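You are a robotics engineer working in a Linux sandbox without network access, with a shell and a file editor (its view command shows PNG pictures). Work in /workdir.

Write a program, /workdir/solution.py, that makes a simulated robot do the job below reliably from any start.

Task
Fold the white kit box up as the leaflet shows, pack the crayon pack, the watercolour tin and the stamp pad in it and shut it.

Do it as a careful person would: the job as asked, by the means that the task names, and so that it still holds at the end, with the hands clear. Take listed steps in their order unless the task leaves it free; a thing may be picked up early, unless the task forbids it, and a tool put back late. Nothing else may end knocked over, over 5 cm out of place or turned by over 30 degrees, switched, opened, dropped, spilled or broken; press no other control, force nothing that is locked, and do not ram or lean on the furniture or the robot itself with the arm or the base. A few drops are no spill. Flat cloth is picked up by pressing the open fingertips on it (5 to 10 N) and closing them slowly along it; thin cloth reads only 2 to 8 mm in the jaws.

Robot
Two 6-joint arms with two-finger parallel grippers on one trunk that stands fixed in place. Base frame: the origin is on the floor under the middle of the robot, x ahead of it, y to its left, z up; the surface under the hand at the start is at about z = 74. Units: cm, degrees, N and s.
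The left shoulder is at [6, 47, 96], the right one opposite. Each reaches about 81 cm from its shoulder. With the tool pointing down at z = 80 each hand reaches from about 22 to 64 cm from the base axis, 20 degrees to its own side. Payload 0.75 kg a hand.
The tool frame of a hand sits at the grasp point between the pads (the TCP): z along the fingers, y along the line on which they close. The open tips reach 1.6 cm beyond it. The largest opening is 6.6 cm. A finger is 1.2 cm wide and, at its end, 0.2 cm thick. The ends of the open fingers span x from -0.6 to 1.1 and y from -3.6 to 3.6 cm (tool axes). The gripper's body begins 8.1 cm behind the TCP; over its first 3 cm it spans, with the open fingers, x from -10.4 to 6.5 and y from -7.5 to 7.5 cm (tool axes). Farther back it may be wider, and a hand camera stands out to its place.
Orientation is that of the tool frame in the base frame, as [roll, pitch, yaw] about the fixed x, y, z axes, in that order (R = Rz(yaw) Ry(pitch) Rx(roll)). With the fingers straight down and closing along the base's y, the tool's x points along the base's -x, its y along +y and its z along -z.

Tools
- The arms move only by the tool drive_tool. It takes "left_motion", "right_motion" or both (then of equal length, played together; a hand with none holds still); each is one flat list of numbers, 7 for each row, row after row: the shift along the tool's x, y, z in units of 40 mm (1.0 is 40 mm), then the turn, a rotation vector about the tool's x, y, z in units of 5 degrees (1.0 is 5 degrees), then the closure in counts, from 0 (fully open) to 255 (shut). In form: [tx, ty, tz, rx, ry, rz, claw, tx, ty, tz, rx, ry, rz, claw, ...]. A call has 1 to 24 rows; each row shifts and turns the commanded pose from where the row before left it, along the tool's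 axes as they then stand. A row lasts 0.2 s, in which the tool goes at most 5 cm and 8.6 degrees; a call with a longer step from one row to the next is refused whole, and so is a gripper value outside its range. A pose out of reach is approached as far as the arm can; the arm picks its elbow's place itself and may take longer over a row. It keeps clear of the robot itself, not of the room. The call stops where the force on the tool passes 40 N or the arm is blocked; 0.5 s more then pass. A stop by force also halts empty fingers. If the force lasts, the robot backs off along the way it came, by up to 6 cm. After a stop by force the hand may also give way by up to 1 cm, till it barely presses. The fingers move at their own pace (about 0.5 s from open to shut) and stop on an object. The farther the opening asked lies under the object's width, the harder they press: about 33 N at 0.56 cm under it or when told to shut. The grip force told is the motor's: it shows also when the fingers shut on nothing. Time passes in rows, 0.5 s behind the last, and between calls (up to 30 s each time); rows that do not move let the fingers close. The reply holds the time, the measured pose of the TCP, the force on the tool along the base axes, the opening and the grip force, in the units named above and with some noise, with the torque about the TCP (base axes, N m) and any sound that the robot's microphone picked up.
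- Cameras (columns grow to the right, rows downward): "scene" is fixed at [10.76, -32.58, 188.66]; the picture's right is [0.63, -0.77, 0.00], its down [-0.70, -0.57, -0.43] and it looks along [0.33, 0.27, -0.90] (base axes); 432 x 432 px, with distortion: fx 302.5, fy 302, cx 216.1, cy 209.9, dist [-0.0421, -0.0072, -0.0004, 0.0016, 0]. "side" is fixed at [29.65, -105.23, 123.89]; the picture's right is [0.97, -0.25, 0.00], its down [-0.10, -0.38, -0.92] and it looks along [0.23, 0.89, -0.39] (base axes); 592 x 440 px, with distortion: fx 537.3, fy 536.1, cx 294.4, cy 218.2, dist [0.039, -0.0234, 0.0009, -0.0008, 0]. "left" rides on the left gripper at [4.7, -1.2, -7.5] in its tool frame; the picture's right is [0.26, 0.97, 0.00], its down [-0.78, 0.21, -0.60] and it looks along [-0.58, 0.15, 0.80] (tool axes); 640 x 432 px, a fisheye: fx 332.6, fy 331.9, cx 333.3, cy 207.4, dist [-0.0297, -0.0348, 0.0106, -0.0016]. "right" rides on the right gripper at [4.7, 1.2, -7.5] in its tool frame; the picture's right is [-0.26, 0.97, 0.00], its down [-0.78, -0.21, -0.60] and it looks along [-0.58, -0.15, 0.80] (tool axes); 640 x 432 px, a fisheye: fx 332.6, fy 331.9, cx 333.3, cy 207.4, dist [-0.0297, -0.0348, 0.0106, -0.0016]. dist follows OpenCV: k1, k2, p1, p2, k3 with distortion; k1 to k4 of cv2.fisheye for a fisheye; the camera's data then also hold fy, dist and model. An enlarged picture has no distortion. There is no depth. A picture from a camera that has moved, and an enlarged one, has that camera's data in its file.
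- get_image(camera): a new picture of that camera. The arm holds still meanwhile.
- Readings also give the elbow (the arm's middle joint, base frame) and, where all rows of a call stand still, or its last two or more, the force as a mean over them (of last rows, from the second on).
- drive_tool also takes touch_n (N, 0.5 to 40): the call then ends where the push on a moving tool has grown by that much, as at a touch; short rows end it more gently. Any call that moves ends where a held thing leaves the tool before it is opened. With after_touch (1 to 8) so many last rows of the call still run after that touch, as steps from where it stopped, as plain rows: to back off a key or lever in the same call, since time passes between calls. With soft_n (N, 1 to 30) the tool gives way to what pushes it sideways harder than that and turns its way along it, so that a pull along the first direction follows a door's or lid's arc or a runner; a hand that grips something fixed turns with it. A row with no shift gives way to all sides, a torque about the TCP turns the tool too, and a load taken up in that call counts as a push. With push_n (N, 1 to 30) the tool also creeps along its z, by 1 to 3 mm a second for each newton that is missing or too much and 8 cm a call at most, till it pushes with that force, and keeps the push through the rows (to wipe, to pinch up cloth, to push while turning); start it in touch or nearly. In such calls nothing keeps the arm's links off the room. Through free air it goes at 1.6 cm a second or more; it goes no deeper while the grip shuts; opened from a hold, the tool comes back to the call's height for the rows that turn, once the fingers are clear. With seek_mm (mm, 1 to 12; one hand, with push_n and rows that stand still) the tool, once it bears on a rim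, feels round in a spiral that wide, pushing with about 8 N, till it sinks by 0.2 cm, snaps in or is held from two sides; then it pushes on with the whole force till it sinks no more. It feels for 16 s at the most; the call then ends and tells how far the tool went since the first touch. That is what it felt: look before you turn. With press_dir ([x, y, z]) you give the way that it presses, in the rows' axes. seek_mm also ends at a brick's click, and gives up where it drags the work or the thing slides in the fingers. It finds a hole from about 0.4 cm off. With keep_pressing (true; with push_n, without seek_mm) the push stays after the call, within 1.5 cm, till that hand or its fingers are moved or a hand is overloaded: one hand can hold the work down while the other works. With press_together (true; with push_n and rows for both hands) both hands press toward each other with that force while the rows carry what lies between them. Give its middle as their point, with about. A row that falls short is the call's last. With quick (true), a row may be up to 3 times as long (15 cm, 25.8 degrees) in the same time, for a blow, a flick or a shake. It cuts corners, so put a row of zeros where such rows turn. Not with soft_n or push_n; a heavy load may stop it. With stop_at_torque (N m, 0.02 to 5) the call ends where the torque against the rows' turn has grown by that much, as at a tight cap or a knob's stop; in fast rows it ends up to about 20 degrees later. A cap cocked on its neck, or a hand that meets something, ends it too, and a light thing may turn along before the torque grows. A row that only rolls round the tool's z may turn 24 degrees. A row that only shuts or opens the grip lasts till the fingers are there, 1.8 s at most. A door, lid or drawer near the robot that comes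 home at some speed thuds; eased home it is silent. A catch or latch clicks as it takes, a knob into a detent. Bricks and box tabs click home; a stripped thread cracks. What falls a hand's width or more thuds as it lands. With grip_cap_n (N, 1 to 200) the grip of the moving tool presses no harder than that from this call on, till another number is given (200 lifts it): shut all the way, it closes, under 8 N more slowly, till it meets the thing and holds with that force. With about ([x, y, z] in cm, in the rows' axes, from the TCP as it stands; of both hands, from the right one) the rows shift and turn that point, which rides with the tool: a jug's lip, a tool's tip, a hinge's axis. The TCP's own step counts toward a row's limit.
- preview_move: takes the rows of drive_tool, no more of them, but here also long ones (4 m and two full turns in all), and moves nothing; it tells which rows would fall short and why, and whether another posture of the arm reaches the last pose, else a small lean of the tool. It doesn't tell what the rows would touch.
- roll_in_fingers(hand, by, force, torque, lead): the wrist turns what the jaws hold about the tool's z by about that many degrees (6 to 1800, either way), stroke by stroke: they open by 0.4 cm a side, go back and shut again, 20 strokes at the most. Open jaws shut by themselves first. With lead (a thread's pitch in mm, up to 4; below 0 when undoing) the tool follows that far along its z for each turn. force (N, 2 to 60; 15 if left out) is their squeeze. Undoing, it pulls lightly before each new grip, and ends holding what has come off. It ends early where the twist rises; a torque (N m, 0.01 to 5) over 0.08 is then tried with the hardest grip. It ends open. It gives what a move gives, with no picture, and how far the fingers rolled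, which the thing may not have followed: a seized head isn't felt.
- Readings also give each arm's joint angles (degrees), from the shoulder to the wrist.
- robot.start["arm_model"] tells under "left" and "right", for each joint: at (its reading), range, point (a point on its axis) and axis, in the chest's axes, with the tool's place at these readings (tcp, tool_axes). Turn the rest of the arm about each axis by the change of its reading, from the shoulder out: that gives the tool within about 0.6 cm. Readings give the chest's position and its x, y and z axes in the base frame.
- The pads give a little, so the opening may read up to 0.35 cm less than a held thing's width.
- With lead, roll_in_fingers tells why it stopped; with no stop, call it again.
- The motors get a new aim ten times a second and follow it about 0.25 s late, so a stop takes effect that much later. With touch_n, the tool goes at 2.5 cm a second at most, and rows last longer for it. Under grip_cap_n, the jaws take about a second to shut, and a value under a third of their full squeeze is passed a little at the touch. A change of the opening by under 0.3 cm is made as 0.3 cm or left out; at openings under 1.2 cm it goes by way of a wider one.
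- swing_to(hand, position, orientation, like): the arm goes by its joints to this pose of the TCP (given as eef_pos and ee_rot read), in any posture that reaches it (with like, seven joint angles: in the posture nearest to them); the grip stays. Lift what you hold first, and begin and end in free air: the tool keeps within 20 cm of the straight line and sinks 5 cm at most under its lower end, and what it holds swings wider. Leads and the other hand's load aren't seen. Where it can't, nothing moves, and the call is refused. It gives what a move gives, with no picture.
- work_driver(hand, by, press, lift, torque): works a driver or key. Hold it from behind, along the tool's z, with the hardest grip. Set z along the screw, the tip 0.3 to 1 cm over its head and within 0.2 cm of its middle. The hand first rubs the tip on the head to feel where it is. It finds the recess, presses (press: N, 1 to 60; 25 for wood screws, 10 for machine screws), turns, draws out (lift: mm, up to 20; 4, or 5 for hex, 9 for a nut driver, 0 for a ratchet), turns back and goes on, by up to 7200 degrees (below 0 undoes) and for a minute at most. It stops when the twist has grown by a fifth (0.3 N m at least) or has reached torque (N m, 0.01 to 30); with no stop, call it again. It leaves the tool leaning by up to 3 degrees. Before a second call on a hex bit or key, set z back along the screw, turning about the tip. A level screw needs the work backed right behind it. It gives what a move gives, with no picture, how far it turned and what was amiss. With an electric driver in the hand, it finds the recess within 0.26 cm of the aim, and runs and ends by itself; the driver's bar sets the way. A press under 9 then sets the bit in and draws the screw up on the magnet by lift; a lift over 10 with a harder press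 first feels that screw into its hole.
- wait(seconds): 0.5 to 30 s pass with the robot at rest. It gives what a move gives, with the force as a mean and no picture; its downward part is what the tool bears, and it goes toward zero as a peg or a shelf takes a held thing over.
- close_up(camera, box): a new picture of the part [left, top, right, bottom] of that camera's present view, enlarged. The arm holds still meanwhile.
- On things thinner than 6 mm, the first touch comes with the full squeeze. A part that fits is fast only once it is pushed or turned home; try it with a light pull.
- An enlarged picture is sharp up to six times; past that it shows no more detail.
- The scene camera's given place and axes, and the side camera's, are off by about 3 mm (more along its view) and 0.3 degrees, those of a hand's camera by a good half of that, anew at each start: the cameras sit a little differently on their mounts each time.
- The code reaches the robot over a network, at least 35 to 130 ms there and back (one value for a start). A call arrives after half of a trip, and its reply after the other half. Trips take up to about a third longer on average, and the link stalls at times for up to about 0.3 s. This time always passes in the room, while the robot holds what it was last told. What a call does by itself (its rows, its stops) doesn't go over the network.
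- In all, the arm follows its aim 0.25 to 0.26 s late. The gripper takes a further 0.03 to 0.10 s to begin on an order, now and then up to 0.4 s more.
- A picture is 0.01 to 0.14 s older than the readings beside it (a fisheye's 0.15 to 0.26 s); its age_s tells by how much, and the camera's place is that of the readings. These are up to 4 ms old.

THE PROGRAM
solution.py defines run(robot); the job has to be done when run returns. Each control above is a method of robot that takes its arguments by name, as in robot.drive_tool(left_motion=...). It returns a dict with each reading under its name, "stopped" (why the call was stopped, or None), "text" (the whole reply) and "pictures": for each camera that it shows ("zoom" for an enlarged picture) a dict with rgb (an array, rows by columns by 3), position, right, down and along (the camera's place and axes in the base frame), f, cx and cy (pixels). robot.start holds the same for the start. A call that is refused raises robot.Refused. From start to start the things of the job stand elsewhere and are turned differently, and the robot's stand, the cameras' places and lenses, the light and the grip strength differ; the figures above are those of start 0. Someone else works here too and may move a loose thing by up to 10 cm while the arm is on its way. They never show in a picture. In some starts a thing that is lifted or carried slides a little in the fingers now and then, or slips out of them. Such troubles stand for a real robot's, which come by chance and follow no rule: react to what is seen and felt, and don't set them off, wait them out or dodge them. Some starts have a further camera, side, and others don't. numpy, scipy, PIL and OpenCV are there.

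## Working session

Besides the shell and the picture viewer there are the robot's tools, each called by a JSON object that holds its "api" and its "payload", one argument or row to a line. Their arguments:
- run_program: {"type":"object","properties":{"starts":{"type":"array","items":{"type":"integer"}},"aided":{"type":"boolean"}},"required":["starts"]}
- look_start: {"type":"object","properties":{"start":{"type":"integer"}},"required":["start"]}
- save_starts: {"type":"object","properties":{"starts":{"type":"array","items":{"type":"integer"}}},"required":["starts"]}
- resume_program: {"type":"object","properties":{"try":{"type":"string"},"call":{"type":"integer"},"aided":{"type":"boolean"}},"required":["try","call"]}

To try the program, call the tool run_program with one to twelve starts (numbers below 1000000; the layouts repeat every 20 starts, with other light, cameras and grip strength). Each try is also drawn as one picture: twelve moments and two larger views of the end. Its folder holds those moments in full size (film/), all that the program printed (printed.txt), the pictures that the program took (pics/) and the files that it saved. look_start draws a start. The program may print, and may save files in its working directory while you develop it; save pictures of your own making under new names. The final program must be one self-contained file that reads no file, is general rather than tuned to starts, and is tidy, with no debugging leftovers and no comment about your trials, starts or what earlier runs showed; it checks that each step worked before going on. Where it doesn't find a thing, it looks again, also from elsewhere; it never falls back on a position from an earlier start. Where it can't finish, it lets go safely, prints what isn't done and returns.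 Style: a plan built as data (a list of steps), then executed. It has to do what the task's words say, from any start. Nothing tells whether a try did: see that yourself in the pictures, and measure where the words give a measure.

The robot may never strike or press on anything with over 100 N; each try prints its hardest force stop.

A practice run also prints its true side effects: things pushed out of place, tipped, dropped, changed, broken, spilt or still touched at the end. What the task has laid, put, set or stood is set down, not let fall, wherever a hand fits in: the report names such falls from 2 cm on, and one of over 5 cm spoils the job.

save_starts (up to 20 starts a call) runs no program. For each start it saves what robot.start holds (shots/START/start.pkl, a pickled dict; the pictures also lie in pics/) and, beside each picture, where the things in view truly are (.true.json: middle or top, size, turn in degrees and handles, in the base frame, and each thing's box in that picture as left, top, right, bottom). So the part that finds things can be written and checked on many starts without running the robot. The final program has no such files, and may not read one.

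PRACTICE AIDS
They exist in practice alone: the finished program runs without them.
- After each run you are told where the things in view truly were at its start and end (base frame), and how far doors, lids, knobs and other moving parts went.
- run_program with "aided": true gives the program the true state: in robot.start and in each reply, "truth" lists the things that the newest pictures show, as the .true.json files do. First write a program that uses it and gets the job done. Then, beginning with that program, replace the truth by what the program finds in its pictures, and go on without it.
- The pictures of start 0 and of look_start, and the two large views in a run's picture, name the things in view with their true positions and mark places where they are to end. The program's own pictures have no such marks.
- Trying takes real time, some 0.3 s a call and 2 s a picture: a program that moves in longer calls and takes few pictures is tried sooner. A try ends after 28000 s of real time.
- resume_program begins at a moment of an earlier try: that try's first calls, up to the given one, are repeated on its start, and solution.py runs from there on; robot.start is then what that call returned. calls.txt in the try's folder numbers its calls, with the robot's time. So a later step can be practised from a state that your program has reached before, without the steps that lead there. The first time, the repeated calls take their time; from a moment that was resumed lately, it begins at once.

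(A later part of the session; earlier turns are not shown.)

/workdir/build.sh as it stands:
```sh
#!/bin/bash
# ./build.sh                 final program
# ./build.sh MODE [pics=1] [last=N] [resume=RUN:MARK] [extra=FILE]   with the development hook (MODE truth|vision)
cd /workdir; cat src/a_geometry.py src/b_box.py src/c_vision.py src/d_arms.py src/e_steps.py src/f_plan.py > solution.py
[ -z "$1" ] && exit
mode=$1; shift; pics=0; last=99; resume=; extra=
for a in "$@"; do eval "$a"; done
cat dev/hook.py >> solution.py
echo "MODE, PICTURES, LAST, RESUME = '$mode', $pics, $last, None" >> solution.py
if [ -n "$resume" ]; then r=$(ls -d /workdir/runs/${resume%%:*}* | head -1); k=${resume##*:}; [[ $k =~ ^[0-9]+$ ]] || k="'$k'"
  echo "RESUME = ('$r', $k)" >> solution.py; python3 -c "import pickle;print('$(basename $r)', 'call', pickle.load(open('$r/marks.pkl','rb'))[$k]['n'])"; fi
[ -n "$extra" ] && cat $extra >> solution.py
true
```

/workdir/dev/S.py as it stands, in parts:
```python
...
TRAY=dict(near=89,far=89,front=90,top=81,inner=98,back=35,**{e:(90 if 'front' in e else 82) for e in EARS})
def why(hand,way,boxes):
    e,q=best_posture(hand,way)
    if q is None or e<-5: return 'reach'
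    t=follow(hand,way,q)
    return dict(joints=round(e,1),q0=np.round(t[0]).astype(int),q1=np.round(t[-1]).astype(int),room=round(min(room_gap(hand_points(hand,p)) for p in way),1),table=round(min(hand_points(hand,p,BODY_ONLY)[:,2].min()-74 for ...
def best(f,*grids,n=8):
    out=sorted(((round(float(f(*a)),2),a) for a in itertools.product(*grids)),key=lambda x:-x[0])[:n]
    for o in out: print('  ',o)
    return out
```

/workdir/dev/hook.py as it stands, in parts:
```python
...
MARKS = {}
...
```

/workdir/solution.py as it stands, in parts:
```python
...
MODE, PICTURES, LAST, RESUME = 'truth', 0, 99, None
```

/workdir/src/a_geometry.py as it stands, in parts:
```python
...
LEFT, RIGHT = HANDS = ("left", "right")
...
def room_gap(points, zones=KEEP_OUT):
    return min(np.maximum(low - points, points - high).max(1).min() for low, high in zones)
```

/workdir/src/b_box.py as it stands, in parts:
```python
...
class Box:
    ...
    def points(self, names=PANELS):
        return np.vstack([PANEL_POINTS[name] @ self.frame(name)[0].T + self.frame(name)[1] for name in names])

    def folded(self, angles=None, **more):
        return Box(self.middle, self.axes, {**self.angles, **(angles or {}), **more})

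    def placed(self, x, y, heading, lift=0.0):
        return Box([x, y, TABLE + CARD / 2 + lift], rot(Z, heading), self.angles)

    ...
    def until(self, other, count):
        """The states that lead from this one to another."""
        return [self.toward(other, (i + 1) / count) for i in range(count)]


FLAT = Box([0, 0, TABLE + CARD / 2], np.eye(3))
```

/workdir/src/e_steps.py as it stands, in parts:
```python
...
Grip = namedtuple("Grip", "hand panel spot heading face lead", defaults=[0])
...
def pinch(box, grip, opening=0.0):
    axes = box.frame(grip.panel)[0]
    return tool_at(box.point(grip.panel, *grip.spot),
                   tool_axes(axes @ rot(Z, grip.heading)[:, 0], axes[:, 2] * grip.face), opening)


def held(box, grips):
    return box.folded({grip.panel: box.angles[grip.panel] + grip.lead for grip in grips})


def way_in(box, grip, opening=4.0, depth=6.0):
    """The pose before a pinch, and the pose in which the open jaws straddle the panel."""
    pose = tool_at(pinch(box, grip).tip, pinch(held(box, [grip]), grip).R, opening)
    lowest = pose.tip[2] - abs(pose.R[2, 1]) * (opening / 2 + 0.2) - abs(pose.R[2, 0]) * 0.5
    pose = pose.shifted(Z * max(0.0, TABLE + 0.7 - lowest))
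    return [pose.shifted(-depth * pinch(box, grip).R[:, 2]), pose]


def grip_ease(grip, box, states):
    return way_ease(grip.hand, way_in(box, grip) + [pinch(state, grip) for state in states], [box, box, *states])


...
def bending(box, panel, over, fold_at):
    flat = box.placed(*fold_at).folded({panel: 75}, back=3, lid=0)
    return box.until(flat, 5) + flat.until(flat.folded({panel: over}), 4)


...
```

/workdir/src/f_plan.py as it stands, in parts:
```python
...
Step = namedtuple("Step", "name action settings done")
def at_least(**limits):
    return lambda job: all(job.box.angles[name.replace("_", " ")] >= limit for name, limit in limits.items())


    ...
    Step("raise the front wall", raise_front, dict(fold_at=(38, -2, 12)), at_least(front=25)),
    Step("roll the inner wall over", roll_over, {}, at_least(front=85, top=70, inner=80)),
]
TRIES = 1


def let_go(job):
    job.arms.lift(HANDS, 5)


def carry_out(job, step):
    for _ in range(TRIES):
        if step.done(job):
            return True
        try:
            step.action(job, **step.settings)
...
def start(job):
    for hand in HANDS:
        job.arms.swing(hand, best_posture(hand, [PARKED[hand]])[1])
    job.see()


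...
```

```bash
cd /workdir; cat dev/hook.py; cat dev/dry2.py; cat dev/S.py; cat tmp/s3.py; cat o.sh; cat dev/mont.py; ls runs | tail; cat dev/geo.py
```

```text
# ================================================================ development hook
import sys, pickle, traceback, os, time
np.set_printoptions(suppress=True, linewidth=200, precision=2)
TRUTH = {'right side': ('near', (-12.06, 0), (-9.4, 0)), 'left side': ('far', (12.06, 0), (9.4, 0)),
         'right front ear': ('near front ear', (-12.05, 10.76), (-12.12, 7.82)), 'right back ear': ('near back ear', (-12.05, -10.76), (-12.12, -7.82)),
         'left front ear': ('far front ear', (12.05, 10.76), (12.12, 7.82)), 'left back ear': ('far back ear', (12.05, -10.76), (12.12, -7.82)),
         'front wall': ('front', (0, 10.82), (0, 8.15)), 'wall top': ('top', (0, 13.8), (0, 13.46)), 'inner wall': ('inner', (0, 16.74), (0, 14.12)),
         'back wall': ('back', (0, -10.82), (0, -8.15)), 'lid': ('lid', (0, -21.14), (0, -13.47)),
         'right lid wing': ('near wing', (-11, -21.47), (-8.95, -21.15)), 'left lid wing': ('far wing', (11, -21.47), (8.95, -21.15))}
SHORT = {n: ''.join(w[0] for w in n.split()).upper() if ' ' in n else n for n in CREASES}


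def from_truth(truth, fresh, expected=None):
    a = {**(expected.angles if expected else {}), **{(TRUTH[n][0] if n in TRUTH else 'flap'): t['now'] for n, t in truth.items() if 'now' in t and n in fresh}}
    m = Box([0, 0, 0], np.eye(3), a); A = []; B = []
    def chain(k): return k == 'base' or (any(TRUTH.get(n, [0])[0] == k for n in fresh) and chain(PANELS[k].parent))
    for n in fresh:
        t = truth[n]
        if n == 'white kit box' and 'centre' in t and t.get('size', [0, 0, 0])[2] < 0.5: A.append(np.zeros(3)); B.append(t['centre'])
        if n in TRUTH:
            k, ce, pv = TRUTH[n]
            if chain(PANELS[k].parent) and 'pivot' in t: A.append(m.point(k, *pv)); B.append(t['pivot'])
            if chain(k) and 'centre' in t: A.append(m.point(k, *ce)); B.append(t['centre'])
    if len(A) < 3: return None
    A = np.array(A); B = np.array(B, float)
    R = Rotation.align_vectors(B - B.mean(0), A - A.mean(0))[0].as_matrix()
    return Box(B.mean(0) - R @ A.mean(0), R, a)


def brief(b, o=None):
    return (f"{np.round(b.middle, 1)} th {b.heading:.0f} up {np.round(np.degrees(np.arcsin(b.axes[2, :2])))} "
            + ' '.join(f'{SHORT[k]}={v:.0f}' for k, v in b.angles.items() if abs(v - (o.angles[k] if o else 0)) > 1.9))


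class Spy:
    """counts calls and gathers the truth"""
    def __init__(s, robot):
        s.robot, s.start, s.Refused = robot, robot.start, robot.Refused
        s.n, s.truth, s.fresh, s.shots, s.t = 0, {}, [], [], 0
    def __getattr__(s, tool):
        def call(**k):
            try: r = getattr(s.robot, tool)(**k)
            except s.Refused as e: print('  REFUSED', tool, str(e)[:200]); raise
            s.n += 1; s.t = r.get('t', s.t)
            if tool in ('get_image', 'close_up'):
                p = dict(next(iter(r['pictures'].values()))); name = f"v{s.n:04d}_{k['camera']}.png"
                if PICTURES: cv2.imwrite(name, p['rgb'][..., ::-1])
                p['rgb'] = name; s.shots.append((k['camera'], p, k.get('box')))
                for t in r.get('truth') or []:
                    n = t['name'].replace('white kit box ', ''); s.truth[n] = t
                    if n not in s.fresh: s.fresh.append(n)
            else:
                s.fresh, s.shots = [], []
                extra = [l for l in r['text'].split('\n') if not re.match(r'(t:|left_|right_|chest|left joints|right joints|stops so far|$)', l)]
                if extra: print(f'  [{s.n}] TXT', ' | '.join(extra)[:200])
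            return r
        return call


def hands_line(job, box):
    out = ''
    for h in HANDS:
        r = job.arms.reached(h)
        if hand_gap(h, r, box.points()) < 1.5:
            out += f" | {h[0].upper()} {np.round(box.local(r.tip), 1)} e{np.round(box.axes.T @ (r.tip - job.arms.pose(h).tip), 1)} F{np.round(box.axes.T @ job.arms.readings[h + '_force']).astype(int)} w{job.arms.width(h)}"
    return out


LOG = []
_see = Job.see
if 'Eyes' not in globals():
    class Eyes:
        def __init__(s, arms): s.arms = arms


def shoot(job, box, hands):
    for cam in ('scene', 'side'):
        c = job.arms.robot.cams.get(cam)
        if c is None: continue
        P = box.points() if box else np.array([[25, -40, 74], [65, 20, 74], [25, 40, 74], [65, -40, 74.]])
        d = P - c['position']; q = np.c_[d @ c['right'], d @ c['down']] / (d @ c['along'])[:, None] * c['f'] + [c['cx'], c['cy']]
        m = 5 * c['f'] / (d @ c['along']).mean(); H, W = c['rgb'].shape[:2]
        lo, hi = np.clip(q.min(0) - m, 0, [W, H]), np.clip(q.max(0) + m, 0, [W, H])
        job.arms.robot.close_up(camera=cam, box=[int(x) for x in (*lo, *hi)])
    for h in hands: job.arms.robot.get_image(camera=h)


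def dev_see(job, expected=None, hands=()):
    spy = job.arms.robot; expected = expected or job.box; fake = type(spy.robot).__name__ == 'Fake'
    if fake:
        job.box = expected or spy.robot.box; return job.box
    if MODE == 'truth':
        if PICTURES: shoot(job, expected, [h for h in HANDS if h in hands or (expected and hand_gap(h, job.arms.reached(h), expected.points()) < 1.5)])
        else: spy.get_image(camera='scene')
        true = job.box = from_truth(spy.truth, spy.fresh, expected) or expected
    else:
        try: _see(job, expected, hands)
        finally: true = from_truth(spy.truth, spy.fresh, job.box) if spy.truth else None
    caller = sys._getframe(1).f_code.co_name
    line = f'[{spy.n}] {spy.t:.0f}s {caller}: {brief(true or job.box, LOG[-1]["shown"] if LOG else None)}{hands_line(job, true or job.box)}'
    if MODE != 'truth' and true:
        bad = {SHORT[k]: round(job.box.angles[k] - v) for k, v in true.angles.items() if abs(job.box.angles[k] - v) > 5}
        line += f' ## off {np.round(job.box.middle - true.middle, 1)} {angle_between(job.box.axes, true.axes):.0f}d {bad or ""}'
    print(line, flush=True)
    plain = lambda b: b and (b.middle, b.axes, b.angles)
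    LOG.append(dict(n=spy.n, caller=caller, step=STATE['step'], shots=list(spy.shots), hands=list(hands), shown=true or job.box, true=plain(true), expected=plain(expected), found=plain(job.box),
                    truth=dict(spy.truth), fresh=list(spy.fresh), joints={h: job.arms.read_joints(h) for h in HANDS}, error={h: job.arms.arm[h].error.copy() for h in HANDS},
                    readings={k: v for k, v in job.arms.readings.items() if k not in ('pictures', 'truth', 'arm_model')}))
    return job.box


Job.see = dev_see
STATE = {'step': 0}


def freeze(x):
    if isinstance(x, Box): return ('Box', x.middle, x.axes, x.angles)
    if isinstance(x, Pose): return ('Pose', *x)
    if isinstance(x, dict): return {k: freeze(v) for k, v in x.items()}
    return x


def thaw(x):
    if isinstance(x, tuple) and x and isinstance(x[0], str) and x[0] in ('Box', 'Pose'): return {'Box': Box, 'Pose': Pose}[x[0]](*x[1:])
    if isinstance(x, dict): return {k: thaw(v) for k, v in x.items()}
    return x


def mark(job, key):
    spy = job.arms.robot
    MARKS[key] = pickle.loads(pickle.dumps(dict(n=spy.n, truth=spy.truth, cams=spy.cams, arm={h: freeze(vars(a)) for h, a in job.arms.arm.items()}, clicks=job.arms.clicks,
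                      readings={k: v for k, v in job.arms.readings.items() if k not in ('pictures', 'truth')},
                      job=freeze({k: v for k, v in vars(job).items() if k not in ('arms', 'eyes')}), eyes=freeze({k: v for k, v in vars(job.eyes).items() if k != 'arms'}))))
    print(f'== mark {key} call {spy.n} t {spy.t:.0f}', flush=True)


MARKS = {}


def where():
    tb = sys.exc_info()[2]
    while tb.tb_next: tb = tb.tb_next
    L = tb.tb_frame.f_locals
    print('   ', {k: (np.round(v[-1]) if k == 'q' and v is not None and np.ndim(v) == 2 else v) for k, v in L.items() if k in ('q', 'joints', 'hand', 'needed')}, L['best'][0] if 'best' in L else '')


def run(robot):
    old = sys.stdout; sys.stdout = open('out.txt', 'w'); spy = Spy(robot); t0 = time.time()
    try:
        first = 0
        if RESUME:
            MARKS.update(pickle.load(open(RESUME[0] + '/marks.pkl', 'rb'))); s = MARKS[RESUME[1]]
            spy.start = {**s['readings'], 'pictures': s['cams']}; job = Job(spy)
            spy.n, spy.truth, spy.cams, job.arms.clicks = s['n'], s['truth'], s['cams'], s['clicks']
            for h in HANDS: vars(job.arms.arm[h]).update(thaw(s['arm'][h]))
            vars(job).update(thaw(s['job'])); vars(job.eyes).update(thaw(s['eyes']))
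            for k in [k for k, v in MARKS.items() if v['n'] > s['n']]: del MARKS[k]
            first = RESUME[1] if isinstance(RESUME[1], int) else len(PLAN)
        else:
            spy.cams = {k: v for k, v in robot.start['pictures'].items() if k in ('scene', 'side')}
            job = Job(spy); start(job)
        for number in range(first, min(len(PLAN), LAST)):
            STATE['step'] = number; mark(job, number); print('==', PLAN[number].name)
            if not carry_out(job, PLAN[number]):
                print('NOT DONE', PLAN[number].name); break
        else:
            if first < min(len(PLAN), LAST): mark(job, min(len(PLAN), LAST))
            if 'extra' in globals(): extra(job)
        print('END', brief(job.box), 'real', round(time.time() - t0))
    except Exception:
        traceback.print_exc(file=sys.stdout, limit=-4); where()
    finally:
        for e in LOG: e.pop('shown', None)
        pickle.dump(MARKS, open('marks.pkl', 'wb')); pickle.dump(LOG, open('log.pkl', 'wb'))
        sys.stdout.close(); sys.stdout = old
"""offline dry run of solution.py (truth build): python3 dev/dry2.py START ; V=1 prints all"""
import sys,os,pickle,json,re,time,importlib.util,numpy as np
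from scipy.spatial.transform import Rotation as Rot
spec=importlib.util.spec_from_file_location('sol','/workdir/solution.py'); S=importlib.util.module_from_spec(spec); spec.loader.exec_module(S)
class Fake:
    class Refused(Exception): pass
    def __init__(s,n):
        s.start=pickle.load(open(f'/workdir/shots/{n}/start.pkl','rb'))
        T={t['name'].replace('white kit box ',''):t for t in json.load(open(f'/workdir/shots/{n}/pics/000_scene.true.json'))['things']}
        s.box=S.from_truth(T,list(T)); s.truth=T
        s.r={k:v for k,v in s.start.items() if k!='pictures'}
        if S.RESUME: s.r=pickle.load(open(S.RESUME[0]+'/marks.pkl','rb'))[S.RESUME[1]]['readings']
        s.r['text']=''; s.r['stopped']=None; s.n=0; s.worst={}
    def put(s,h):
        a=s.job.arms.arm[h]; q=a.q; p,R=S.forward(h,q)[:2]; r=s.r=dict(s.r)
        r[h+'_eef_pos']=list(p); r[h+'_ee_rot']=list(Rot.from_matrix(R).as_euler('xyz',degrees=True)); r[h+'_joint angles']=list(np.insert(q,2,0)); r[h+'_width']=max(a.opening,0.3)
    def drive_tool(s,**k):
        s.n+=1; s.r['t']+=0.5+0.2*max(len(k.get(h+'_motion',[])) for h in S.HANDS)/7
        for h in S.HANDS:
            if h+'_motion' in k:
                for row in np.reshape(k[h+'_motion'],(-1,7)): assert np.linalg.norm(row[:3])<=1.25 and np.linalg.norm(row[3:6])<=1.72,row
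                s.put(h)
        return s.r
    def swing_to(s,hand,like,**k): s.job.arms.arm[hand].q=np.delete(like,2); s.put(hand); return s.r
    def wait(s,seconds): s.r['t']+=seconds; return s.r
    def close_up(s,**k): return {'pictures':{'zoom':None}}
    def get_image(s,camera): return {'pictures':{camera:None}}
f=Fake(sys.argv[1]); init=S.Job.__init__
def grab(j,r): init(j,r); f.job=j
S.Job.__init__=grab; play=S.Arms.play
def check(a,tracks,**o):
    who=[x.function for x in __import__('inspect').stack()[1:5] if x.function not in('move','go')][:2]
    n=len(next(iter(tracks.values()))); w={}
    for i in range(n):
        P={h:S.Pose(*S.forward(h,tracks[h][i][0])[:2],tracks[h][i][1]) if h in tracks else a.pose(h) for h in S.HANDS}
        w['arms']=min(w.get('arms',9),S.arms_gap(P)-1.5)
        for h in tracks:
            w[h+' room']=min(w.get(h+' room',9),S.room_gap(S.hand_points(h,P[h]))-0.5); w[h+' ease']=min(w.get(h+' ease',9),S.track_ease(np.array([tracks[h][i][0]]))-0.5)
            w[h+' table']=min(w.get(h+' table',9),S.hand_points(h,P[h],S.BODY_ONLY)[:,2].min()-74.7)
    bad={k:round(v,1) for k,v in w.items() if v<0}
    if bad: print('  CLOSE',who,bad)
    return play(a,tracks,**o)
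S.Arms.play=check
S.carry_out=lambda job,step:(step.action(job,**step.settings),print('   ->',S.brief(job.box),round(f.r['t'])),True)[-1]
os.chdir('/workdir/tmp'); S.run(f)
print('\n'.join(l[:200] for l in open('out.txt').read().split('\n') if os.environ.get('V') or not l.startswith('== mark')))
import sys; sys.path.insert(0,'/workdir')
from solution import *
import itertools
WALLS=dict(near=80,far=80,**{e:82 for e in EARS})
TRAY=dict(near=89,far=89,front=90,top=81,inner=98,back=35,**{e:(90 if 'front' in e else 82) for e in EARS})
def why(hand,way,boxes):
    e,q=best_posture(hand,way)
    if q is None or e<-5: return 'reach'
    t=follow(hand,way,q)
    return dict(joints=round(e,1),q0=np.round(t[0]).astype(int),q1=np.round(t[-1]).astype(int),room=round(min(room_gap(hand_points(hand,p)) for p in way),1),table=round(min(hand_points(hand,p,BODY_ONLY)[:,2].min()-74 for p in way),1),box=round(min(hand_gap(hand,p,b.points(),BODY_ONLY) for p,b in zip(way,boxes)),1))
def best(f,*grids,n=8):
    out=sorted(((round(float(f(*a)),2),a) for a in itertools.product(*grids)),key=lambda x:-x[0])[:n]
    for o in out: print('  ',o)
    return out
import sys; sys.path.insert(0,'/workdir/dev')
from S import *
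def ev(g,b,st,show):
    if show: print('     ',why(RIGHT,way_in(b,g)+[pinch(s,g) for s in st],[b,b]+st))
    return min(grip_ease(g,b,st),min(room_gap(s.points()) for s in [b]+st[::2])/1.5)
def lid(u,h,face,lead,show=False):
    b=FLAT.folded(TRAY,back=10,lid=-3).placed(38,-2,12); g=Grip(RIGHT,'flap',(u,-31.2),h,face,lead)
    return ev(g,b,[b.folded(back=a,lid=0) for a in (25,50,82)],show)
print('lid'); 
for e,a in best(lid,(-4,0),(90,75,60),(1,-1),(25,35),n=3): lid(*a,show=True)
def edge(k,spot,h,face,lead,over,x,y,th,show=False):
    b=FLAT.folded(TRAY,back=24,lid=-3).placed(x,y,th); g=Grip(RIGHT,k,spot,h,face,lead)
    if k=='flap': b=b.folded({w:90 for w in WINGS})
    st=bending(held(b,[g]),k,over,(x,y,th))[::2]; st.append(st[-1].folded({k:0.6*over},back=36))
    return ev(g,b,st,show)
for k,spots,hs,over,ths in (('near wing',[(-11.4,-24)],(25,40,55),115,(15,25,35,45)),('far wing',[(11.4,-24)],(155,140,125),115,(-35,-25,-15,-5)),('flap',[(-2,-31.2)],(90,75,60),115,(-20,0,20))):
    print(k)
    for e,a in best(edge,(k,),spots,hs,(1,-1),(20,),(over,),(36,40,44),(-2,4),ths,n=5)[:2]: edge(*a,show=True)
#!/bin/bash
# out.txt of the newest run (all its starts), or of runs matching $1
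n=${1:-$(ls /workdir/runs | tail -1 | cut -c1-3)}; for d in /workdir/runs/$n*/; do echo "#### $d"; cut -c1-${W:-210} $d/out.txt | tail -${T:-1000}; done
import sys,glob,numpy as np,cv2,os
from PIL import Image
def mont(files,out,cols=3,w=560):
    ims=[]
    for f in files:
        im=Image.open(f).convert('RGB'); im=np.array(im.resize((w,int(im.height*w/im.width)),Image.LANCZOS))
        cv2.putText(im,os.path.basename(f)[:-4],(4,14),0,0.5,(255,255,0),1); ims.append(im)
    rows=[]
    for i in range(0,len(ims),cols):
        r=ims[i:i+cols]; h=max(x.shape[0] for x in r)
        r=[np.pad(x,((0,h-x.shape[0]),(0,0),(0,0))) for x in r]+[np.zeros((h,w,3),'u1')]*(cols-len(r))
        rows.append(np.hstack(r))
    Image.fromarray(np.vstack(rows)).save(out)
if __name__=='__main__':
    mont(sys.argv[3:],'/workdir/tmp/a.png',int(sys.argv[1]),int(sys.argv[2]))
065_start4
066_start0
066_start12
066_start4
066_start7
067_start12
069_start4
070_start0
070_start4
070_start7
import numpy as np, cv2, json
from scipy.spatial.transform import Rotation as Rot
from scipy.spatial import ConvexHull
def rot(axis,deg):
    a=np.asarray(axis,float); return Rot.from_rotvec(a/np.linalg.norm(a)*np.radians(deg)).as_matrix()
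X,Y,Z=np.eye(3)
def rpy(r): return Rot.from_euler('xyz',r,degrees=True).as_matrix()
SH={'left':np.array([6,47,96.]),'right':np.array([6,-47,96.])}
L1,OFF,L2,L3=30.594,11.31,30.0,20.0
def fk(h,q):
    s=1 if h=='right' else -1
    q1,q2,q4,q5,q6,q7=q
    R=rot(Z,s*q1); e=SH[h]+R@rot(Y,q2+OFF)@Z*L1
    R=R@rot(Y,q2+q4); w=e+R@Z*L2
    R=R@rot(Z,s*q5)@rot(Y,q6)@rot(Z,s*q7)
    return w+R@Z*L3,R,e,w
def ik(h,p,R,near=None):
    s=1 if h=='right' else -1
    w=p-R[:,2]*L3-SH[h]; hd=np.degrees(np.arctan2(w[1],w[0])); r=np.hypot(w[0],w[1]); d=np.linalg.norm(w)
    c=(d*d-L1*L1-L2*L2)/(2*L1*L2)
    if c>1: return None
    b=np.arccos(c); a=np.arctan2(r,w[2])-np.arctan2(L2*np.sin(b),L1+L2*np.cos(b))
    q2=np.degrees(a)-OFF; q4=np.degrees(b)+OFF
    M=(rot(Z,hd)@rot(Y,q2+q4)).T@R
    q6=np.degrees(np.arccos(np.clip(M[2,2],-1,1))); q5=np.degrees(np.arctan2(M[1,2],M[0,2])); q7=np.degrees(np.arctan2(M[2,1],-M[2,0]))
    wrap=lambda a:(a+180)%360-180
    sols=[np.array([s*hd,q2,q4,s*q5,q6,s*q7]),np.array([s*hd,q2,q4,wrap(s*q5+180),-q6,wrap(s*q7+180)])]
    if near is None: return sols[0]
    return min(sols,key=lambda q:np.abs(q-near).sum())
def box_pts(x,y,z): return np.array([[a,b,c] for a in x for b in y for c in z],float)
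FING=np.array([[-0.2,0,1.6],[0.85,0,1.6],[-0.2,0.2,1.6],[0.85,0.2,1.6],
  [-2.6,0,-3.2],[-2.6,1.9,-3.2],[1.9,0,-3.2],[1.9,1.9,-3.2],
  [3.1,0.4,-5.0],[3.1,2.7,-5.0],[-3.7,0,-6.5],[-3.7,2.7,-6.5],[3.1,0.4,-6.5],[3.1,2.7,-6.5],
  [-3.7,0,-8.2],[-3.7,2.7,-8.2],[1.5,0,-8.2],[1.5,2.7,-8.2]])
def hand_parts(w,h='right'):
    a=FING+[0,w/2,0]; b=a*[1,-1,1]
    s=1 if h=='right' else -1
    return [a,b,box_pts([-3.2,1.6],[-7.5,7.5],[-7.2,-10.6]),box_pts([-2.4,2.4],[-2.2,2.2],[-10.6,-22]),
       box_pts([-11.2,-6.3],[-2.2,2.2],[-9.8,-14]),box_pts([3.9,6.4],[s*1.2-1.1,s*1.2+1.1],[-7.2,-9.6])]
def project(c,P):
    d=np.array(P,float)-np.array(c['position'])
    x=d@np.array(c['right']);y=d@np.array(c['down']);z=d@np.array(c['along'])
    k=c.get('dist'); f=c['f']; fy=c.get('fy',f)
    if k is None: a,b=x/z,y/z
    elif c['model']=='fisheye':
        r=np.hypot(x,y)+1e-9; t=np.arctan2(r,z); td=t*(1+k[0]*t**2+k[1]*t**4+k[2]*t**6+k[3]*t**8); a,b=x/r*td,y/r*td
    else:
        x,y=x/z,y/z; r2=x*x+y*y; g=1+k[0]*r2+k[1]*r2**2+k[4]*r2**3
        a=x*g+2*k[2]*x*y+k[3]*(r2+2*x*x); b=y*g+k[2]*(r2+2*y*y)+2*k[3]*x*y
    return np.stack([a*f+c['cx'],b*fy+c['cy']],-1)
def load(p):
    from PIL import Image
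    p=p[:-4] if p.endswith('.png') else p
    c=json.load(open(p+'.json')); c['rgb']=np.array(Image.open(p+'.png').convert('RGB'))
    for k in ['position','right','down','along']: c[k]=np.array(c[k])
    return c
_H={}
def hull(pts):
    H=ConvexHull(pts); E=set()
    for s in H.simplices:
        for i in range(3): E.add(tuple(sorted((s[i],s[(i+1)%3]))))
    S=[pts[a]+(pts[b]-pts[a])*t for a,b in E for t in np.linspace(0,1,max(2,int(np.linalg.norm(pts[a]-pts[b])/0.7)+1))]
    return np.unique(np.round(H.equations,5),axis=0),np.unique(np.round(S,2),axis=0)
def hand_hulls(w,h):
    k=(round(w,1),h)
    if k not in _H: _H[k]=[hull(p) for p in hand_parts(k[0],h)]
    return _H[k]
PARTS=['f+','f-','body','wrist','d405','cam']
def pts_to_hand(P,h,p,R,w):
    L=(P-p)@R; return [float((L@E[:,:3].T+E[:,3]).max(1).min()) for E,S in hand_hulls(w,h)]
def hand_pts(h,p,R,w): return np.vstack([S for E,S in hand_hulls(w,h)])@R.T+p
def clearance(L,Rr):
    a=pts_to_hand(hand_pts('right',*Rr),'left',*L); b=pts_to_hand(hand_pts('left',*L),'right',*Rr)
    return round(min(min(a),min(b)),1),PARTS[int(np.argmin(a))],PARTS[int(np.argmin(b))]
def width(g): return 6.6*(1-g/255)
```

View /workdir/start0/pics/000_scene.png

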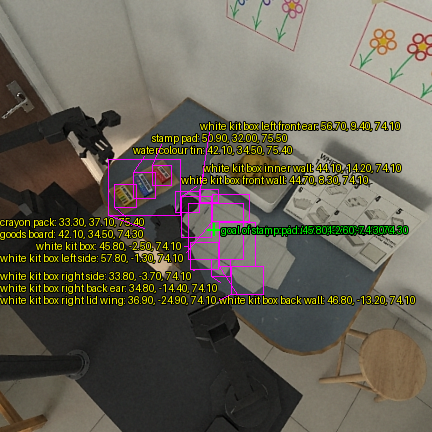

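View /workdir/start0/pics/000_side.png

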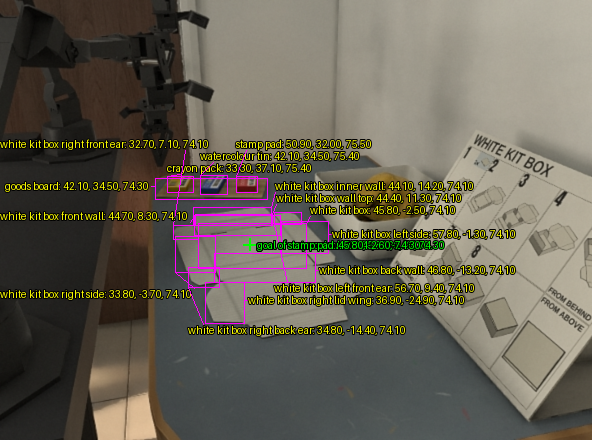

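```bash
cd /workdir; python3 - <<'E'
p='src/f_plan.py'; s=open(p).read()
s=s.replace('''at_least(front=85, top=70, inner=80)),
''','''at_least(front=85, top=70, inner=80)),
    Step("lift the lid", lift_lid,
         dict(grip=Grip(RIGHT, "flap", (-4, -31.2), 80, 1, 35), lift_at=(38, -2, 12), leave_at=(40, -2, 15)), at_least(back=18)),
    Step("fold the near wing", fold_lid_edge,
         dict(grip=Grip(RIGHT, "near wing", (-11.4, -24), 40, 1, 20), over=115, fold_at=(40, -2, 15), leave_at=(44, -2, -25)),
         at_least(near_wing=55)),
    Step("fold the far wing", fold_lid_edge,
         dict(grip=Grip(RIGHT, "far wing", (11.4, -24), 140, -1, 20), over=115, fold_at=(44, -2, -25), leave_at=(40, 0, 0)),
         at_least(far_wing=55)),
    Step("fold the flap", fold_lid_edge,
         dict(grip=Grip(RIGHT, "flap", (-2, -31.2), 90, 1, 20), over=115, fold_at=(40, 2, 0), leave_at=(38, 4, 0)),
         at_least(flap=50)),
    Step("flatten the wings", flatten_wings, {}, at_least(near_wing=85, far_wing=85)),
''')
open(p,'w').write(s)
E
./build.sh truth; time python3 dev/dry2.py 0
```

```text
== crease the inner wall as a handle
  CLOSE ['make_handle', '<lambda>'] {'left room': np.float64(-0.6)}
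  CLOSE ['make_handle', '<lambda>'] {'left room': np.float64(-0.2)}
  CLOSE ['jaws', 'make_handle'] {'left room': np.float64(-0.2)}
   -> [39.  -2.  74.1] th 10 up [0. 0.] top=5 inner=60 43
== raise the near side wall
   -> [ 40.5 -13.   74.2] th 10 up [0. 0.] top=5 inner=60 near=84 85
== raise the far side wall
  CLOSE ['carry', 'raise_side'] {'right ease': np.float64(-0.1)}
  CLOSE ['jaws', 'release'] {'right ease': np.float64(-0.1)}
   -> [36.  -4.  74.2] th 20 up [0. 0.] top=5 inner=60 near=84 far=84 142
== fold in the first two ears
  CLOSE ['carry', 'fold_ears'] {'arms': np.float64(-0.2)}
  CLOSE ['carry', 'fold_ears'] {'arms': np.float64(-0.1)}
   -> [35.5  1.5 74.1] th -16 up [0. 0.] top=5 inner=60 near=84 NBE=84 far=84 FFE=73 181
== fold in the other two ears
   -> [39.  -5.  74.1] th -24 up [0. 0.] top=5 inner=60 near=84 NFE=73 NBE=84 far=84 FFE=73 FBE=84 220
== crease the back wall
   -> [37.5 -3.  74.1] th -24 up [0. 0.] top=5 inner=72 back=13 near=84 NFE=73 NBE=84 far=84 FFE=73 FBE=84 259
== raise the front wall
  CLOSE ['carry', 'raise_front'] {'arms': np.float64(-0.4)}
  CLOSE ['carry', 'raise_front'] {'arms': np.float64(-0.8)}
   -> [38.  -2.  74.1] th 12 up [0. 0.] front=46 top=5 inner=46 back=13 near=84 NFE=73 NBE=84 far=84 FFE=73 FBE=84 288
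== roll the inner wall over
  CLOSE ['travel', 'park'] {'arms': np.float64(-0.1)}
   -> [38.  -2.  74.1] th 12 up [0. 0.] front=90 top=81 inner=98 back=13 near=89 NFE=73 NBE=84 far=89 FFE=73 FBE=84 406
== lift the lid
   -> [40.  -2.  74.1] th 15 up [0. 0.] front=90 top=81 inner=98 back=36 near=89 NFE=73 NBE=84 far=89 FFE=73 FBE=84 425
== fold the near wing
  CLOSE ['travel', 'approach'] {'right ease': np.float64(-0.0)}
Traceback (most recent call last):
  File "/workdir/dev/dry2.py", line 44, in <lambda>
    S.carry_out=lambda job,step:(step.action(job,**step.settings),print('   ->',S.brief(job.box),round(f.r['t'])),True)[-1]
                                 ~~~~~~~~~~~^^^^^^^^^^^^^^^^^^^^^
  File "/workdir/solution.py", line 955, in fold_lid_edge
    job.carry([grip], box.until(eased, 4) + eased.until(eased.placed(*leave_at).folded(back=36, lid=0), 5), pace=2.0)
    ~~~~~~~~~^^^^^^^^^^^^^^^^^^^^^^^^^^^^^^^^^^^^^^^^^^^^^^^^^^^^^^^^^^^^^^^^^^^^^^^^^^^^^^^^^^^^^^^^^^^^^^^^^^^^^^^^
  File "/workdir/solution.py", line 689, in carry
    self.arms.move(ways, pace)
    ~~~~~~~~~~~~~~^^^^^^^^^^^^
  File "/workdir/solution.py", line 498, in move
    raise Setback(f"a way is beyond the {hand} arm's joints")
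sol.Setback: a way is beyond the right arm's joints
    {'hand': 'right', 'q': array([ 65.,  10., 118., -22.,  48., 181.]), 'joints': {'right': array([ 59.61,   3.89, 131.57, -25.04,  31.11, 174.55])}} 

real	0m4.402s
user	0m4.500s
sys	0m0.092s
```

```bash
cd /workdir; cat > tmp/s4.py <<'E'
import sys; sys.path.insert(0,'/workdir/dev')
from S import *
def ev(g,b,st,show):
    if show: print('     ',why(RIGHT,way_in(b,g)+[pinch(s,g) for s in st],[b,b]+st))
    return min(grip_ease(g,b,st),min(room_gap(s.points()) for s in [b]+st[::2])/1.5)
def edge(k,spot,h,face,done,p0,p1,p2,show=False):
    b=FLAT.folded(TRAY,back=24,lid=-3).folded(dict.fromkeys(done,66)).placed(*p0); g=Grip(RIGHT,k,spot,h,face,20)
    st=bending(held(b,[g]),k,115,p1)[::2]; e=st[-1].folded({k:69}); st+=[e]+e.until(e.placed(*p2).folded(back=36),2)
    return ev(g,b,st,show)
print('near')
for e,a in best(edge,('near wing',),[(-11.4,-24)],(25,40,55),(1,-1),((),),[(40,-2,15)],[(40,-2,15),(42,0,15)],[(40,-2,15),(42,0,5),(44,0,0)],n=6)[:3]: edge(*a,show=True)
print('flap')
for e,a in best(edge,('flap',),[(-2,-31.2),(2,-31.2)],(90,75,105),(1,-1),(('near wing',),),[(42,0,10)],[(42,0,0),(42,2,-15)],[(44,-2,-25),(44,2,-15),(42,2,-20)],n=6)[:3]: edge(*a,show=True)
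print('far')
for e,a in best(edge,('far wing',),[(11.4,-24)],(155,140,125),(1,-1),(('near wing','flap'),),[(44,-2,-25),(44,2,-15),(42,2,-20)],[(44,-2,-25),(42,2,-20)],[(42,4,-10),(40,4,0)],n=6)[:3]: edge(*a,show=True)
E
time python3 tmp/s4.py
```

```text
near
   (1.2, ('near wing', (-11.4, -24), 40, 1, (), (40, -2, 15), (42, 0, 15), (40, -2, 15)))
   (1.19, ('near wing', (-11.4, -24), 40, 1, (), (40, -2, 15), (40, -2, 15), (40, -2, 15)))
   (1.05, ('near wing', (-11.4, -24), 55, -1, (), (40, -2, 15), (40, -2, 15), (40, -2, 15)))
   (1.05, ('near wing', (-11.4, -24), 55, -1, (), (40, -2, 15), (40, -2, 15), (42, 0, 5)))
   (1.05, ('near wing', (-11.4, -24), 55, -1, (), (40, -2, 15), (42, 0, 15), (40, -2, 15)))
   (1.05, ('near wing', (-11.4, -24), 55, -1, (), (40, -2, 15), (42, 0, 15), (42, 0, 5)))
      {'joints': np.float64(1.2), 'q0': array([   2,   22,  164,  135,   66, -100]), 'q1': array([ 39,   5, 125,  -2,  33, 102]), 'room': np.float64(2.2), 'table': np.float64(3.6), 'box': np.float64(1.9)}
      {'joints': np.float64(1.2), 'q0': array([   2,   22,  164,  135,   66, -100]), 'q1': array([ 39,   5, 125,  -2,  33, 102]), 'room': np.float64(2.2), 'table': np.float64(3.6), 'box': np.float64(1.9)}
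      {'joints': np.float64(1.0), 'q0': array([ -8,  21, 153, -79, -60, -80]), 'q1': array([  30,    6,  127, -150,  -34,   66]), 'room': np.float64(1.7), 'table': np.float64(3.0), 'box': np.float64(2.0)}
flap
   (1.3, ('flap', (-2, -31.2), 90, 1, ('near wing',), (42, 0, 10), (42, 0, 0), (44, -2, -25)))
   (1.3, ('flap', (-2, -31.2), 90, 1, ('near wing',), (42, 0, 10), (42, 0, 0), (44, 2, -15)))
   (1.3, ('flap', (-2, -31.2), 90, 1, ('near wing',), (42, 0, 10), (42, 0, 0), (42, 2, -20)))
   (1.02, ('flap', (-2, -31.2), 90, 1, ('near wing',), (42, 0, 10), (42, 2, -15), (44, -2, -25)))
   (1.02, ('flap', (-2, -31.2), 90, 1, ('near wing',), (42, 0, 10), (42, 2, -15), (44, 2, -15)))
   (1.02, ('flap', (-2, -31.2), 90, 1, ('near wing',), (42, 0, 10), (42, 2, -15), (42, 2, -20)))
      {'joints': np.float64(1.3), 'q0': array([ -5,  31,  99,  49,  74, -40]), 'q1': array([ 45,  16, 101,  -5,  77,  72]), 'room': np.float64(4.2), 'table': np.float64(7.6), 'box': np.float64(3.9)}
      {'joints': np.float64(1.3), 'q0': array([ -5,  31,  99,  49,  74, -40]), 'q1': array([45, 23, 91, -8, 80, 62]), 'room': np.float64(4.2), 'table': np.float64(7.6), 'box': np.float64(3.9)}
      {'joints': np.float64(1.3), 'q0': array([ -5,  31,  99,  49,  74, -40]), 'q1': array([49, 19, 96, -5, 79, 71]), 'room': np.float64(4.2), 'table': np.float64(7.6), 'box': np.float64(3.9)}
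far
   (0.14, ('far wing', (11.4, -24), 140, -1, ('near wing', 'flap'), (44, -2, -25), (44, -2, -25), (42, 4, -10)))
   (0.14, ('far wing', (11.4, -24), 140, -1, ('near wing', 'flap'), (44, -2, -25), (44, -2, -25), (40, 4, 0)))
   (0.14, ('far wing', (11.4, -24), 140, -1, ('near wing', 'flap'), (44, -2, -25), (42, 2, -20), (42, 4, -10)))
   (0.14, ('far wing', (11.4, -24), 140, -1, ('near wing', 'flap'), (44, -2, -25), (42, 2, -20), (40, 4, 0)))
   (0.14, ('far wing', (11.4, -24), 140, -1, ('near wing', 'flap'), (42, 2, -20), (44, -2, -25), (42, 4, -10)))
   (0.14, ('far wing', (11.4, -24), 140, -1, ('near wing', 'flap'), (42, 2, -20), (44, -2, -25), (40, 4, 0)))
      {'joints': np.float64(1.1), 'q0': array([ -3,  51,  78,  48,  94, 136]), 'q1': array([ 29,  45,  59,  15,  85, 140]), 'room': np.float64(2.8), 'table': np.float64(3.6), 'box': np.float64(0.1)}
      {'joints': np.float64(1.1), 'q0': array([ -3,  51,  78,  48,  94, 136]), 'q1': array([ 30,  53,  43,  13,  95, 133]), 'room': np.float64(2.8), 'table': np.float64(3.6), 'box': np.float64(0.1)}
      {'joints': np.float64(1.1), 'q0': array([ -3,  51,  78,  48,  94, 136]), 'q1': array([ 29,  45,  59,  15,  85, 140]), 'room': np.float64(2.8), 'table': np.float64(3.6), 'box': np.float64(0.1)}
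real	0m2.345s
user	0m2.425s
sys	0m0.052s
```

```bash
cd /workdir; cat > tmp/s5.py <<'E'
exec(open('/workdir/tmp/s4.py').read().split("print('near')")[0])
print('near')
for e,a in best(edge,('near wing',),[(-11.4,-24)],(40,48,55),(1,-1),((),),[(40,-2,15)],[(40,-2,15)],[(40,0,0),(42,2,-8),(40,2,-8),(38,2,0)],n=8)[:3]: edge(*a,show=True)
print('far')
for e,a in best(edge,('far wing',),[(11.4,-24),(11.4,-22)],(155,140,125),(1,-1),(('near wing',),),[(40,0,0),(42,2,-8),(40,2,-8),(38,2,0)],[(44,-2,-25),(42,2,-20)],[(40,2,-10)],n=10)[:3]: edge(*a,show=True)
print('far after flap')
for e,a in best(edge,('far wing',),[(11.4,-24),(11.4,-22),(11.4,-20.5)],(170,155,140),(1,-1),(('near wing','flap'),),[(44,-2,-25),(42,2,-20)],[(44,-2,-25),(42,2,-20)],[(40,4,-10)],n=10)[:3]: edge(*a,show=True)
E
time python3 tmp/s5.py
```

```text
near
   (1.14, ('near wing', (-11.4, -24), 48, 1, (), (40, -2, 15), (40, -2, 15), (40, 0, 0)))
   (1.05, ('near wing', (-11.4, -24), 48, 1, (), (40, -2, 15), (40, -2, 15), (38, 2, 0)))
   (0.88, ('near wing', (-11.4, -24), 48, 1, (), (40, -2, 15), (40, -2, 15), (42, 2, -8)))
   (0.84, ('near wing', (-11.4, -24), 48, 1, (), (40, -2, 15), (40, -2, 15), (40, 2, -8)))
   (0.72, ('near wing', (-11.4, -24), 40, 1, (), (40, -2, 15), (40, -2, 15), (40, 0, 0)))
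   (0.64, ('near wing', (-11.4, -24), 55, -1, (), (40, -2, 15), (40, -2, 15), (40, 0, 0)))
   (0.63, ('near wing', (-11.4, -24), 40, 1, (), (40, -2, 15), (40, -2, 15), (38, 2, 0)))
   (0.5, ('near wing', (-11.4, -24), 40, 1, (), (40, -2, 15), (40, -2, 15), (42, 2, -8)))
      {'joints': np.float64(1.1), 'q0': array([ -5,  20, 158, 115,  61, -89]), 'q1': array([ 49,   2, 130,  -3,  28, 128]), 'room': np.float64(3.7), 'table': np.float64(2.3), 'box': np.float64(1.6)}
      {'joints': np.float64(1.0), 'q0': array([ -5,  20, 158, 115,  61, -89]), 'q1': array([ 55,   2, 130,  -7,  29, 136]), 'room': np.float64(3.7), 'table': np.float64(2.3), 'box': np.float64(1.6)}
      {'joints': np.float64(0.9), 'q0': array([ -5,  20, 158, 115,  61, -89]), 'q1': array([ 56,   6, 125, -13,  31, 150]), 'room': np.float64(3.7), 'table': np.float64(2.3), 'box': np.float64(1.6)}
far
   (-0.65, ('far wing', (11.4, -24), 125, -1, ('near wing',), (40, 2, -8), (44, -2, -25), (40, 2, -10)))
   (-0.65, ('far wing', (11.4, -24), 125, -1, ('near wing',), (40, 2, -8), (42, 2, -20), (40, 2, -10)))
   (-0.82, ('far wing', (11.4, -22), 125, -1, ('near wing',), (40, 2, -8), (44, -2, -25), (40, 2, -10)))
   (-0.82, ('far wing', (11.4, -22), 125, -1, ('near wing',), (40, 2, -8), (42, 2, -20), (40, 2, -10)))
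   (-1.98, ('far wing', (11.4, -24), 125, -1, ('near wing',), (42, 2, -8), (44, -2, -25), (40, 2, -10)))
   (-1.98, ('far wing', (11.4, -24), 125, -1, ('near wing',), (42, 2, -8), (42, 2, -20), (40, 2, -10)))
   (-2.16, ('far wing', (11.4, -22), 125, -1, ('near wing',), (42, 2, -8), (44, -2, -25), (40, 2, -10)))
   (-2.16, ('far wing', (11.4, -22), 125, -1, ('near wing',), (42, 2, -8), (42, 2, -20), (40, 2, -10)))
   (-2.75, ('far wing', (11.4, -24), 125, 1, ('near wing',), (40, 2, -8), (44, -2, -25), (40, 2, -10)))
   (-2.75, ('far wing', (11.4, -24), 125, 1, ('near wing',), (40, 2, -8), (42, 2, -20), (40, 2, -10)))
      {'joints': np.float64(1.3), 'q0': array([  3,  57,  64,  52,  95, 137]), 'q1': array([ 24,  31,  86,  27,  64, 128]), 'room': np.float64(-1.0), 'table': np.float64(0.5), 'box': np.float64(1.0)}
      {'joints': np.float64(1.3), 'q0': array([  3,  57,  64,  52,  95, 137]), 'q1': array([ 24,  31,  86,  27,  64, 128]), 'room': np.float64(-1.0), 'table': np.float64(0.5), 'box': np.float64(1.0)}
      {'joints': np.float64(1.2), 'q0': array([  5,  58,  62,  53,  94, 138]), 'q1': array([ 26,  34,  83,  27,  63, 129]), 'room': np.float64(-1.2), 'table': np.float64(0.4), 'box': np.float64(1.1)}
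far after flap
   (0.54, ('far wing', (11.4, -20.5), 140, -1, ('near wing', 'flap'), (44, -2, -25), (44, -2, -25), (40, 4, -10)))
   (0.54, ('far wing', (11.4, -20.5), 140, -1, ('near wing', 'flap'), (44, -2, -25), (42, 2, -20), (40, 4, -10)))
   (0.14, ('far wing', (11.4, -24), 140, -1, ('near wing', 'flap'), (44, -2, -25), (44, -2, -25), (40, 4, -10)))
   (0.14, ('far wing', (11.4, -24), 140, -1, ('near wing', 'flap'), (44, -2, -25), (42, 2, -20), (40, 4, -10)))
   (0.14, ('far wing', (11.4, -24), 140, -1, ('near wing', 'flap'), (42, 2, -20), (44, -2, -25), (40, 4, -10)))
   (0.14, ('far wing', (11.4, -24), 140, -1, ('near wing', 'flap'), (42, 2, -20), (42, 2, -20), (40, 4, -10)))
   (-0.34, ('far wing', (11.4, -22), 140, -1, ('near wing', 'flap'), (44, -2, -25), (44, -2, -25), (40, 4, -10)))
   (-0.34, ('far wing', (11.4, -22), 140, -1, ('near wing', 'flap'), (44, -2, -25), (42, 2, -20), (40, 4, -10)))
   (-0.34, ('far wing', (11.4, -22), 140, -1, ('near wing', 'flap'), (42, 2, -20), (44, -2, -25), (40, 4, -10)))
   (-0.34, ('far wing', (11.4, -22), 140, -1, ('near wing', 'flap'), (42, 2, -20), (42, 2, -20), (40, 4, -10)))
      {'joints': np.float64(0.8), 'q0': array([  1,  55,  72,  50,  93, 139]), 'q1': array([ 32,  46,  60,  15,  82, 142]), 'room': np.float64(1.4), 'table': np.float64(2.3), 'box': np.float64(0.5)}
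      {'joints': np.float64(0.9), 'q0': array([  1,  55,  72,  50,  93, 139]), 'q1': array([ 32,  46,  60,  15,  82, 142]), 'room': np.float64(1.4), 'table': np.float64(2.3), 'box': np.float64(0.5)}
      {'joints': np.float64(1.1), 'q0': array([ -3,  51,  78,  48,  94, 136]), 'q1': array([ 30,  41,  66,  15,  82, 140]), 'room': np.float64(2.8), 'table': np.float64(3.6), 'box': np.float64(0.1)}
real	0m1.877s
user	0m2.020s
sys	0m0.048s
```

```bash
cd /workdir; python3 - <<'E'
p='src/f_plan.py'; s=open(p).read()
a=s.index('    Step("fold the near wing"'); b=s.index('    Step("flatten the wings"')
s=s[:a]+'''    Step("fold the near wing", fold_lid_edge,
         dict(grip=Grip(RIGHT, "near wing", (-11.4, -24), 45, 1, 20), over=115, fold_at=(40, -2, 15), leave_at=(41, -1, 10)),
         at_least(near_wing=55)),
    Step("fold the flap", fold_lid_edge,
         dict(grip=Grip(RIGHT, "flap", (-2, -31.2), 90, 1, 20), over=115, fold_at=(42, 0, 0), leave_at=(43, 0, -25)),
         at_least(flap=50)),
    Step("fold the far wing", fold_lid_edge,
         dict(grip=Grip(RIGHT, "far wing", (11.4, -20.8), 140, -1, 20), over=112, fold_at=(43, 0, -25), leave_at=(40, 4, -10)),
         at_least(far_wing=55)),
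'''+s[b:]
open(p,'w').write(s)
p='dev/hook.py'; s=open(p).read()
s=s.replace("        if RESUME:\n            MARKS","        if RESUME and (robot.start['t'] > 0 or type(robot).__name__ == 'Fake'):\n            MARKS")
open(p,'w').write(s)
E
./build.sh truth resume=070_start4:8; time python3 dev/dry2.py 4
```

```text
070_start4 call 378
== lift the lid
   -> [40.  -2.  74.1] th 15 up [0. 0.] front=90 top=78 inner=101 back=36 near=89 NFE=90 NBE=69 far=90 FFE=90 FBE=81 512
== fold the near wing
   -> [41.  -1.  74.1] th 10 up [0. 0.] front=90 top=78 inner=101 back=36 near=89 NFE=90 NBE=69 NW=69 far=90 FFE=90 FBE=81 538
== fold the flap
   -> [43.   0.  74.1] th -25 up [0. 0.] front=90 top=78 inner=101 back=36 flap=69 near=89 NFE=90 NBE=69 NW=69 far=90 FFE=90 FBE=81 560
== fold the far wing
  CLOSE ['travel', 'approach'] {'right ease': np.float64(-0.2)}
   -> [40.   4.  74.1] th -10 up [0. 0.] front=90 top=78 inner=101 back=36 flap=69 near=89 NFE=90 NBE=69 NW=69 far=90 FFE=90 FBE=81 FW=67 587
== flatten the wings
  CLOSE ['travel', 'approach'] {'right ease': np.float64(-0.5)}
  CLOSE ['approach', 'flatten_wings'] {'right ease': np.float64(-0.5)}
  CLOSE ['flatten_wings', '<lambda>'] {'right room': np.float64(-1.4), 'right ease': np.float64(-0.5)}
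  CLOSE ['bear', 'flatten_wings'] {'right ease': np.float64(-0.0)}
  CLOSE ['lift', 'flatten_wings'] {'right ease': np.float64(-0.1)}
  CLOSE ['flatten_wings', '<lambda>'] {'right room': np.float64(-1.4), 'right ease': np.float64(-0.2)}
  CLOSE ['flatten_wings', '<lambda>'] {'right room': np.float64(-1.4), 'right ease': np.float64(-0.5)}
  CLOSE ['travel', 'travel'] {'right ease': np.float64(-0.3)}
   -> [40.   4.  74.1] th -10 up [0. 0.] front=90 top=78 inner=101 flap=69 near=89 NFE=90 NBE=69 NW=69 far=90 FFE=90 FBE=81 FW=67 672
END [40.   4.  74.1] th -10 up [0. 0.] front=90 top=78 inner=101 flap=69 near=89 NFE=90 NBE=69 NW=69 far=90 FFE=90 FBE=81 FW=67 real 2

real	0m1.985s
user	0m2.096s
sys	0m0.080s
```

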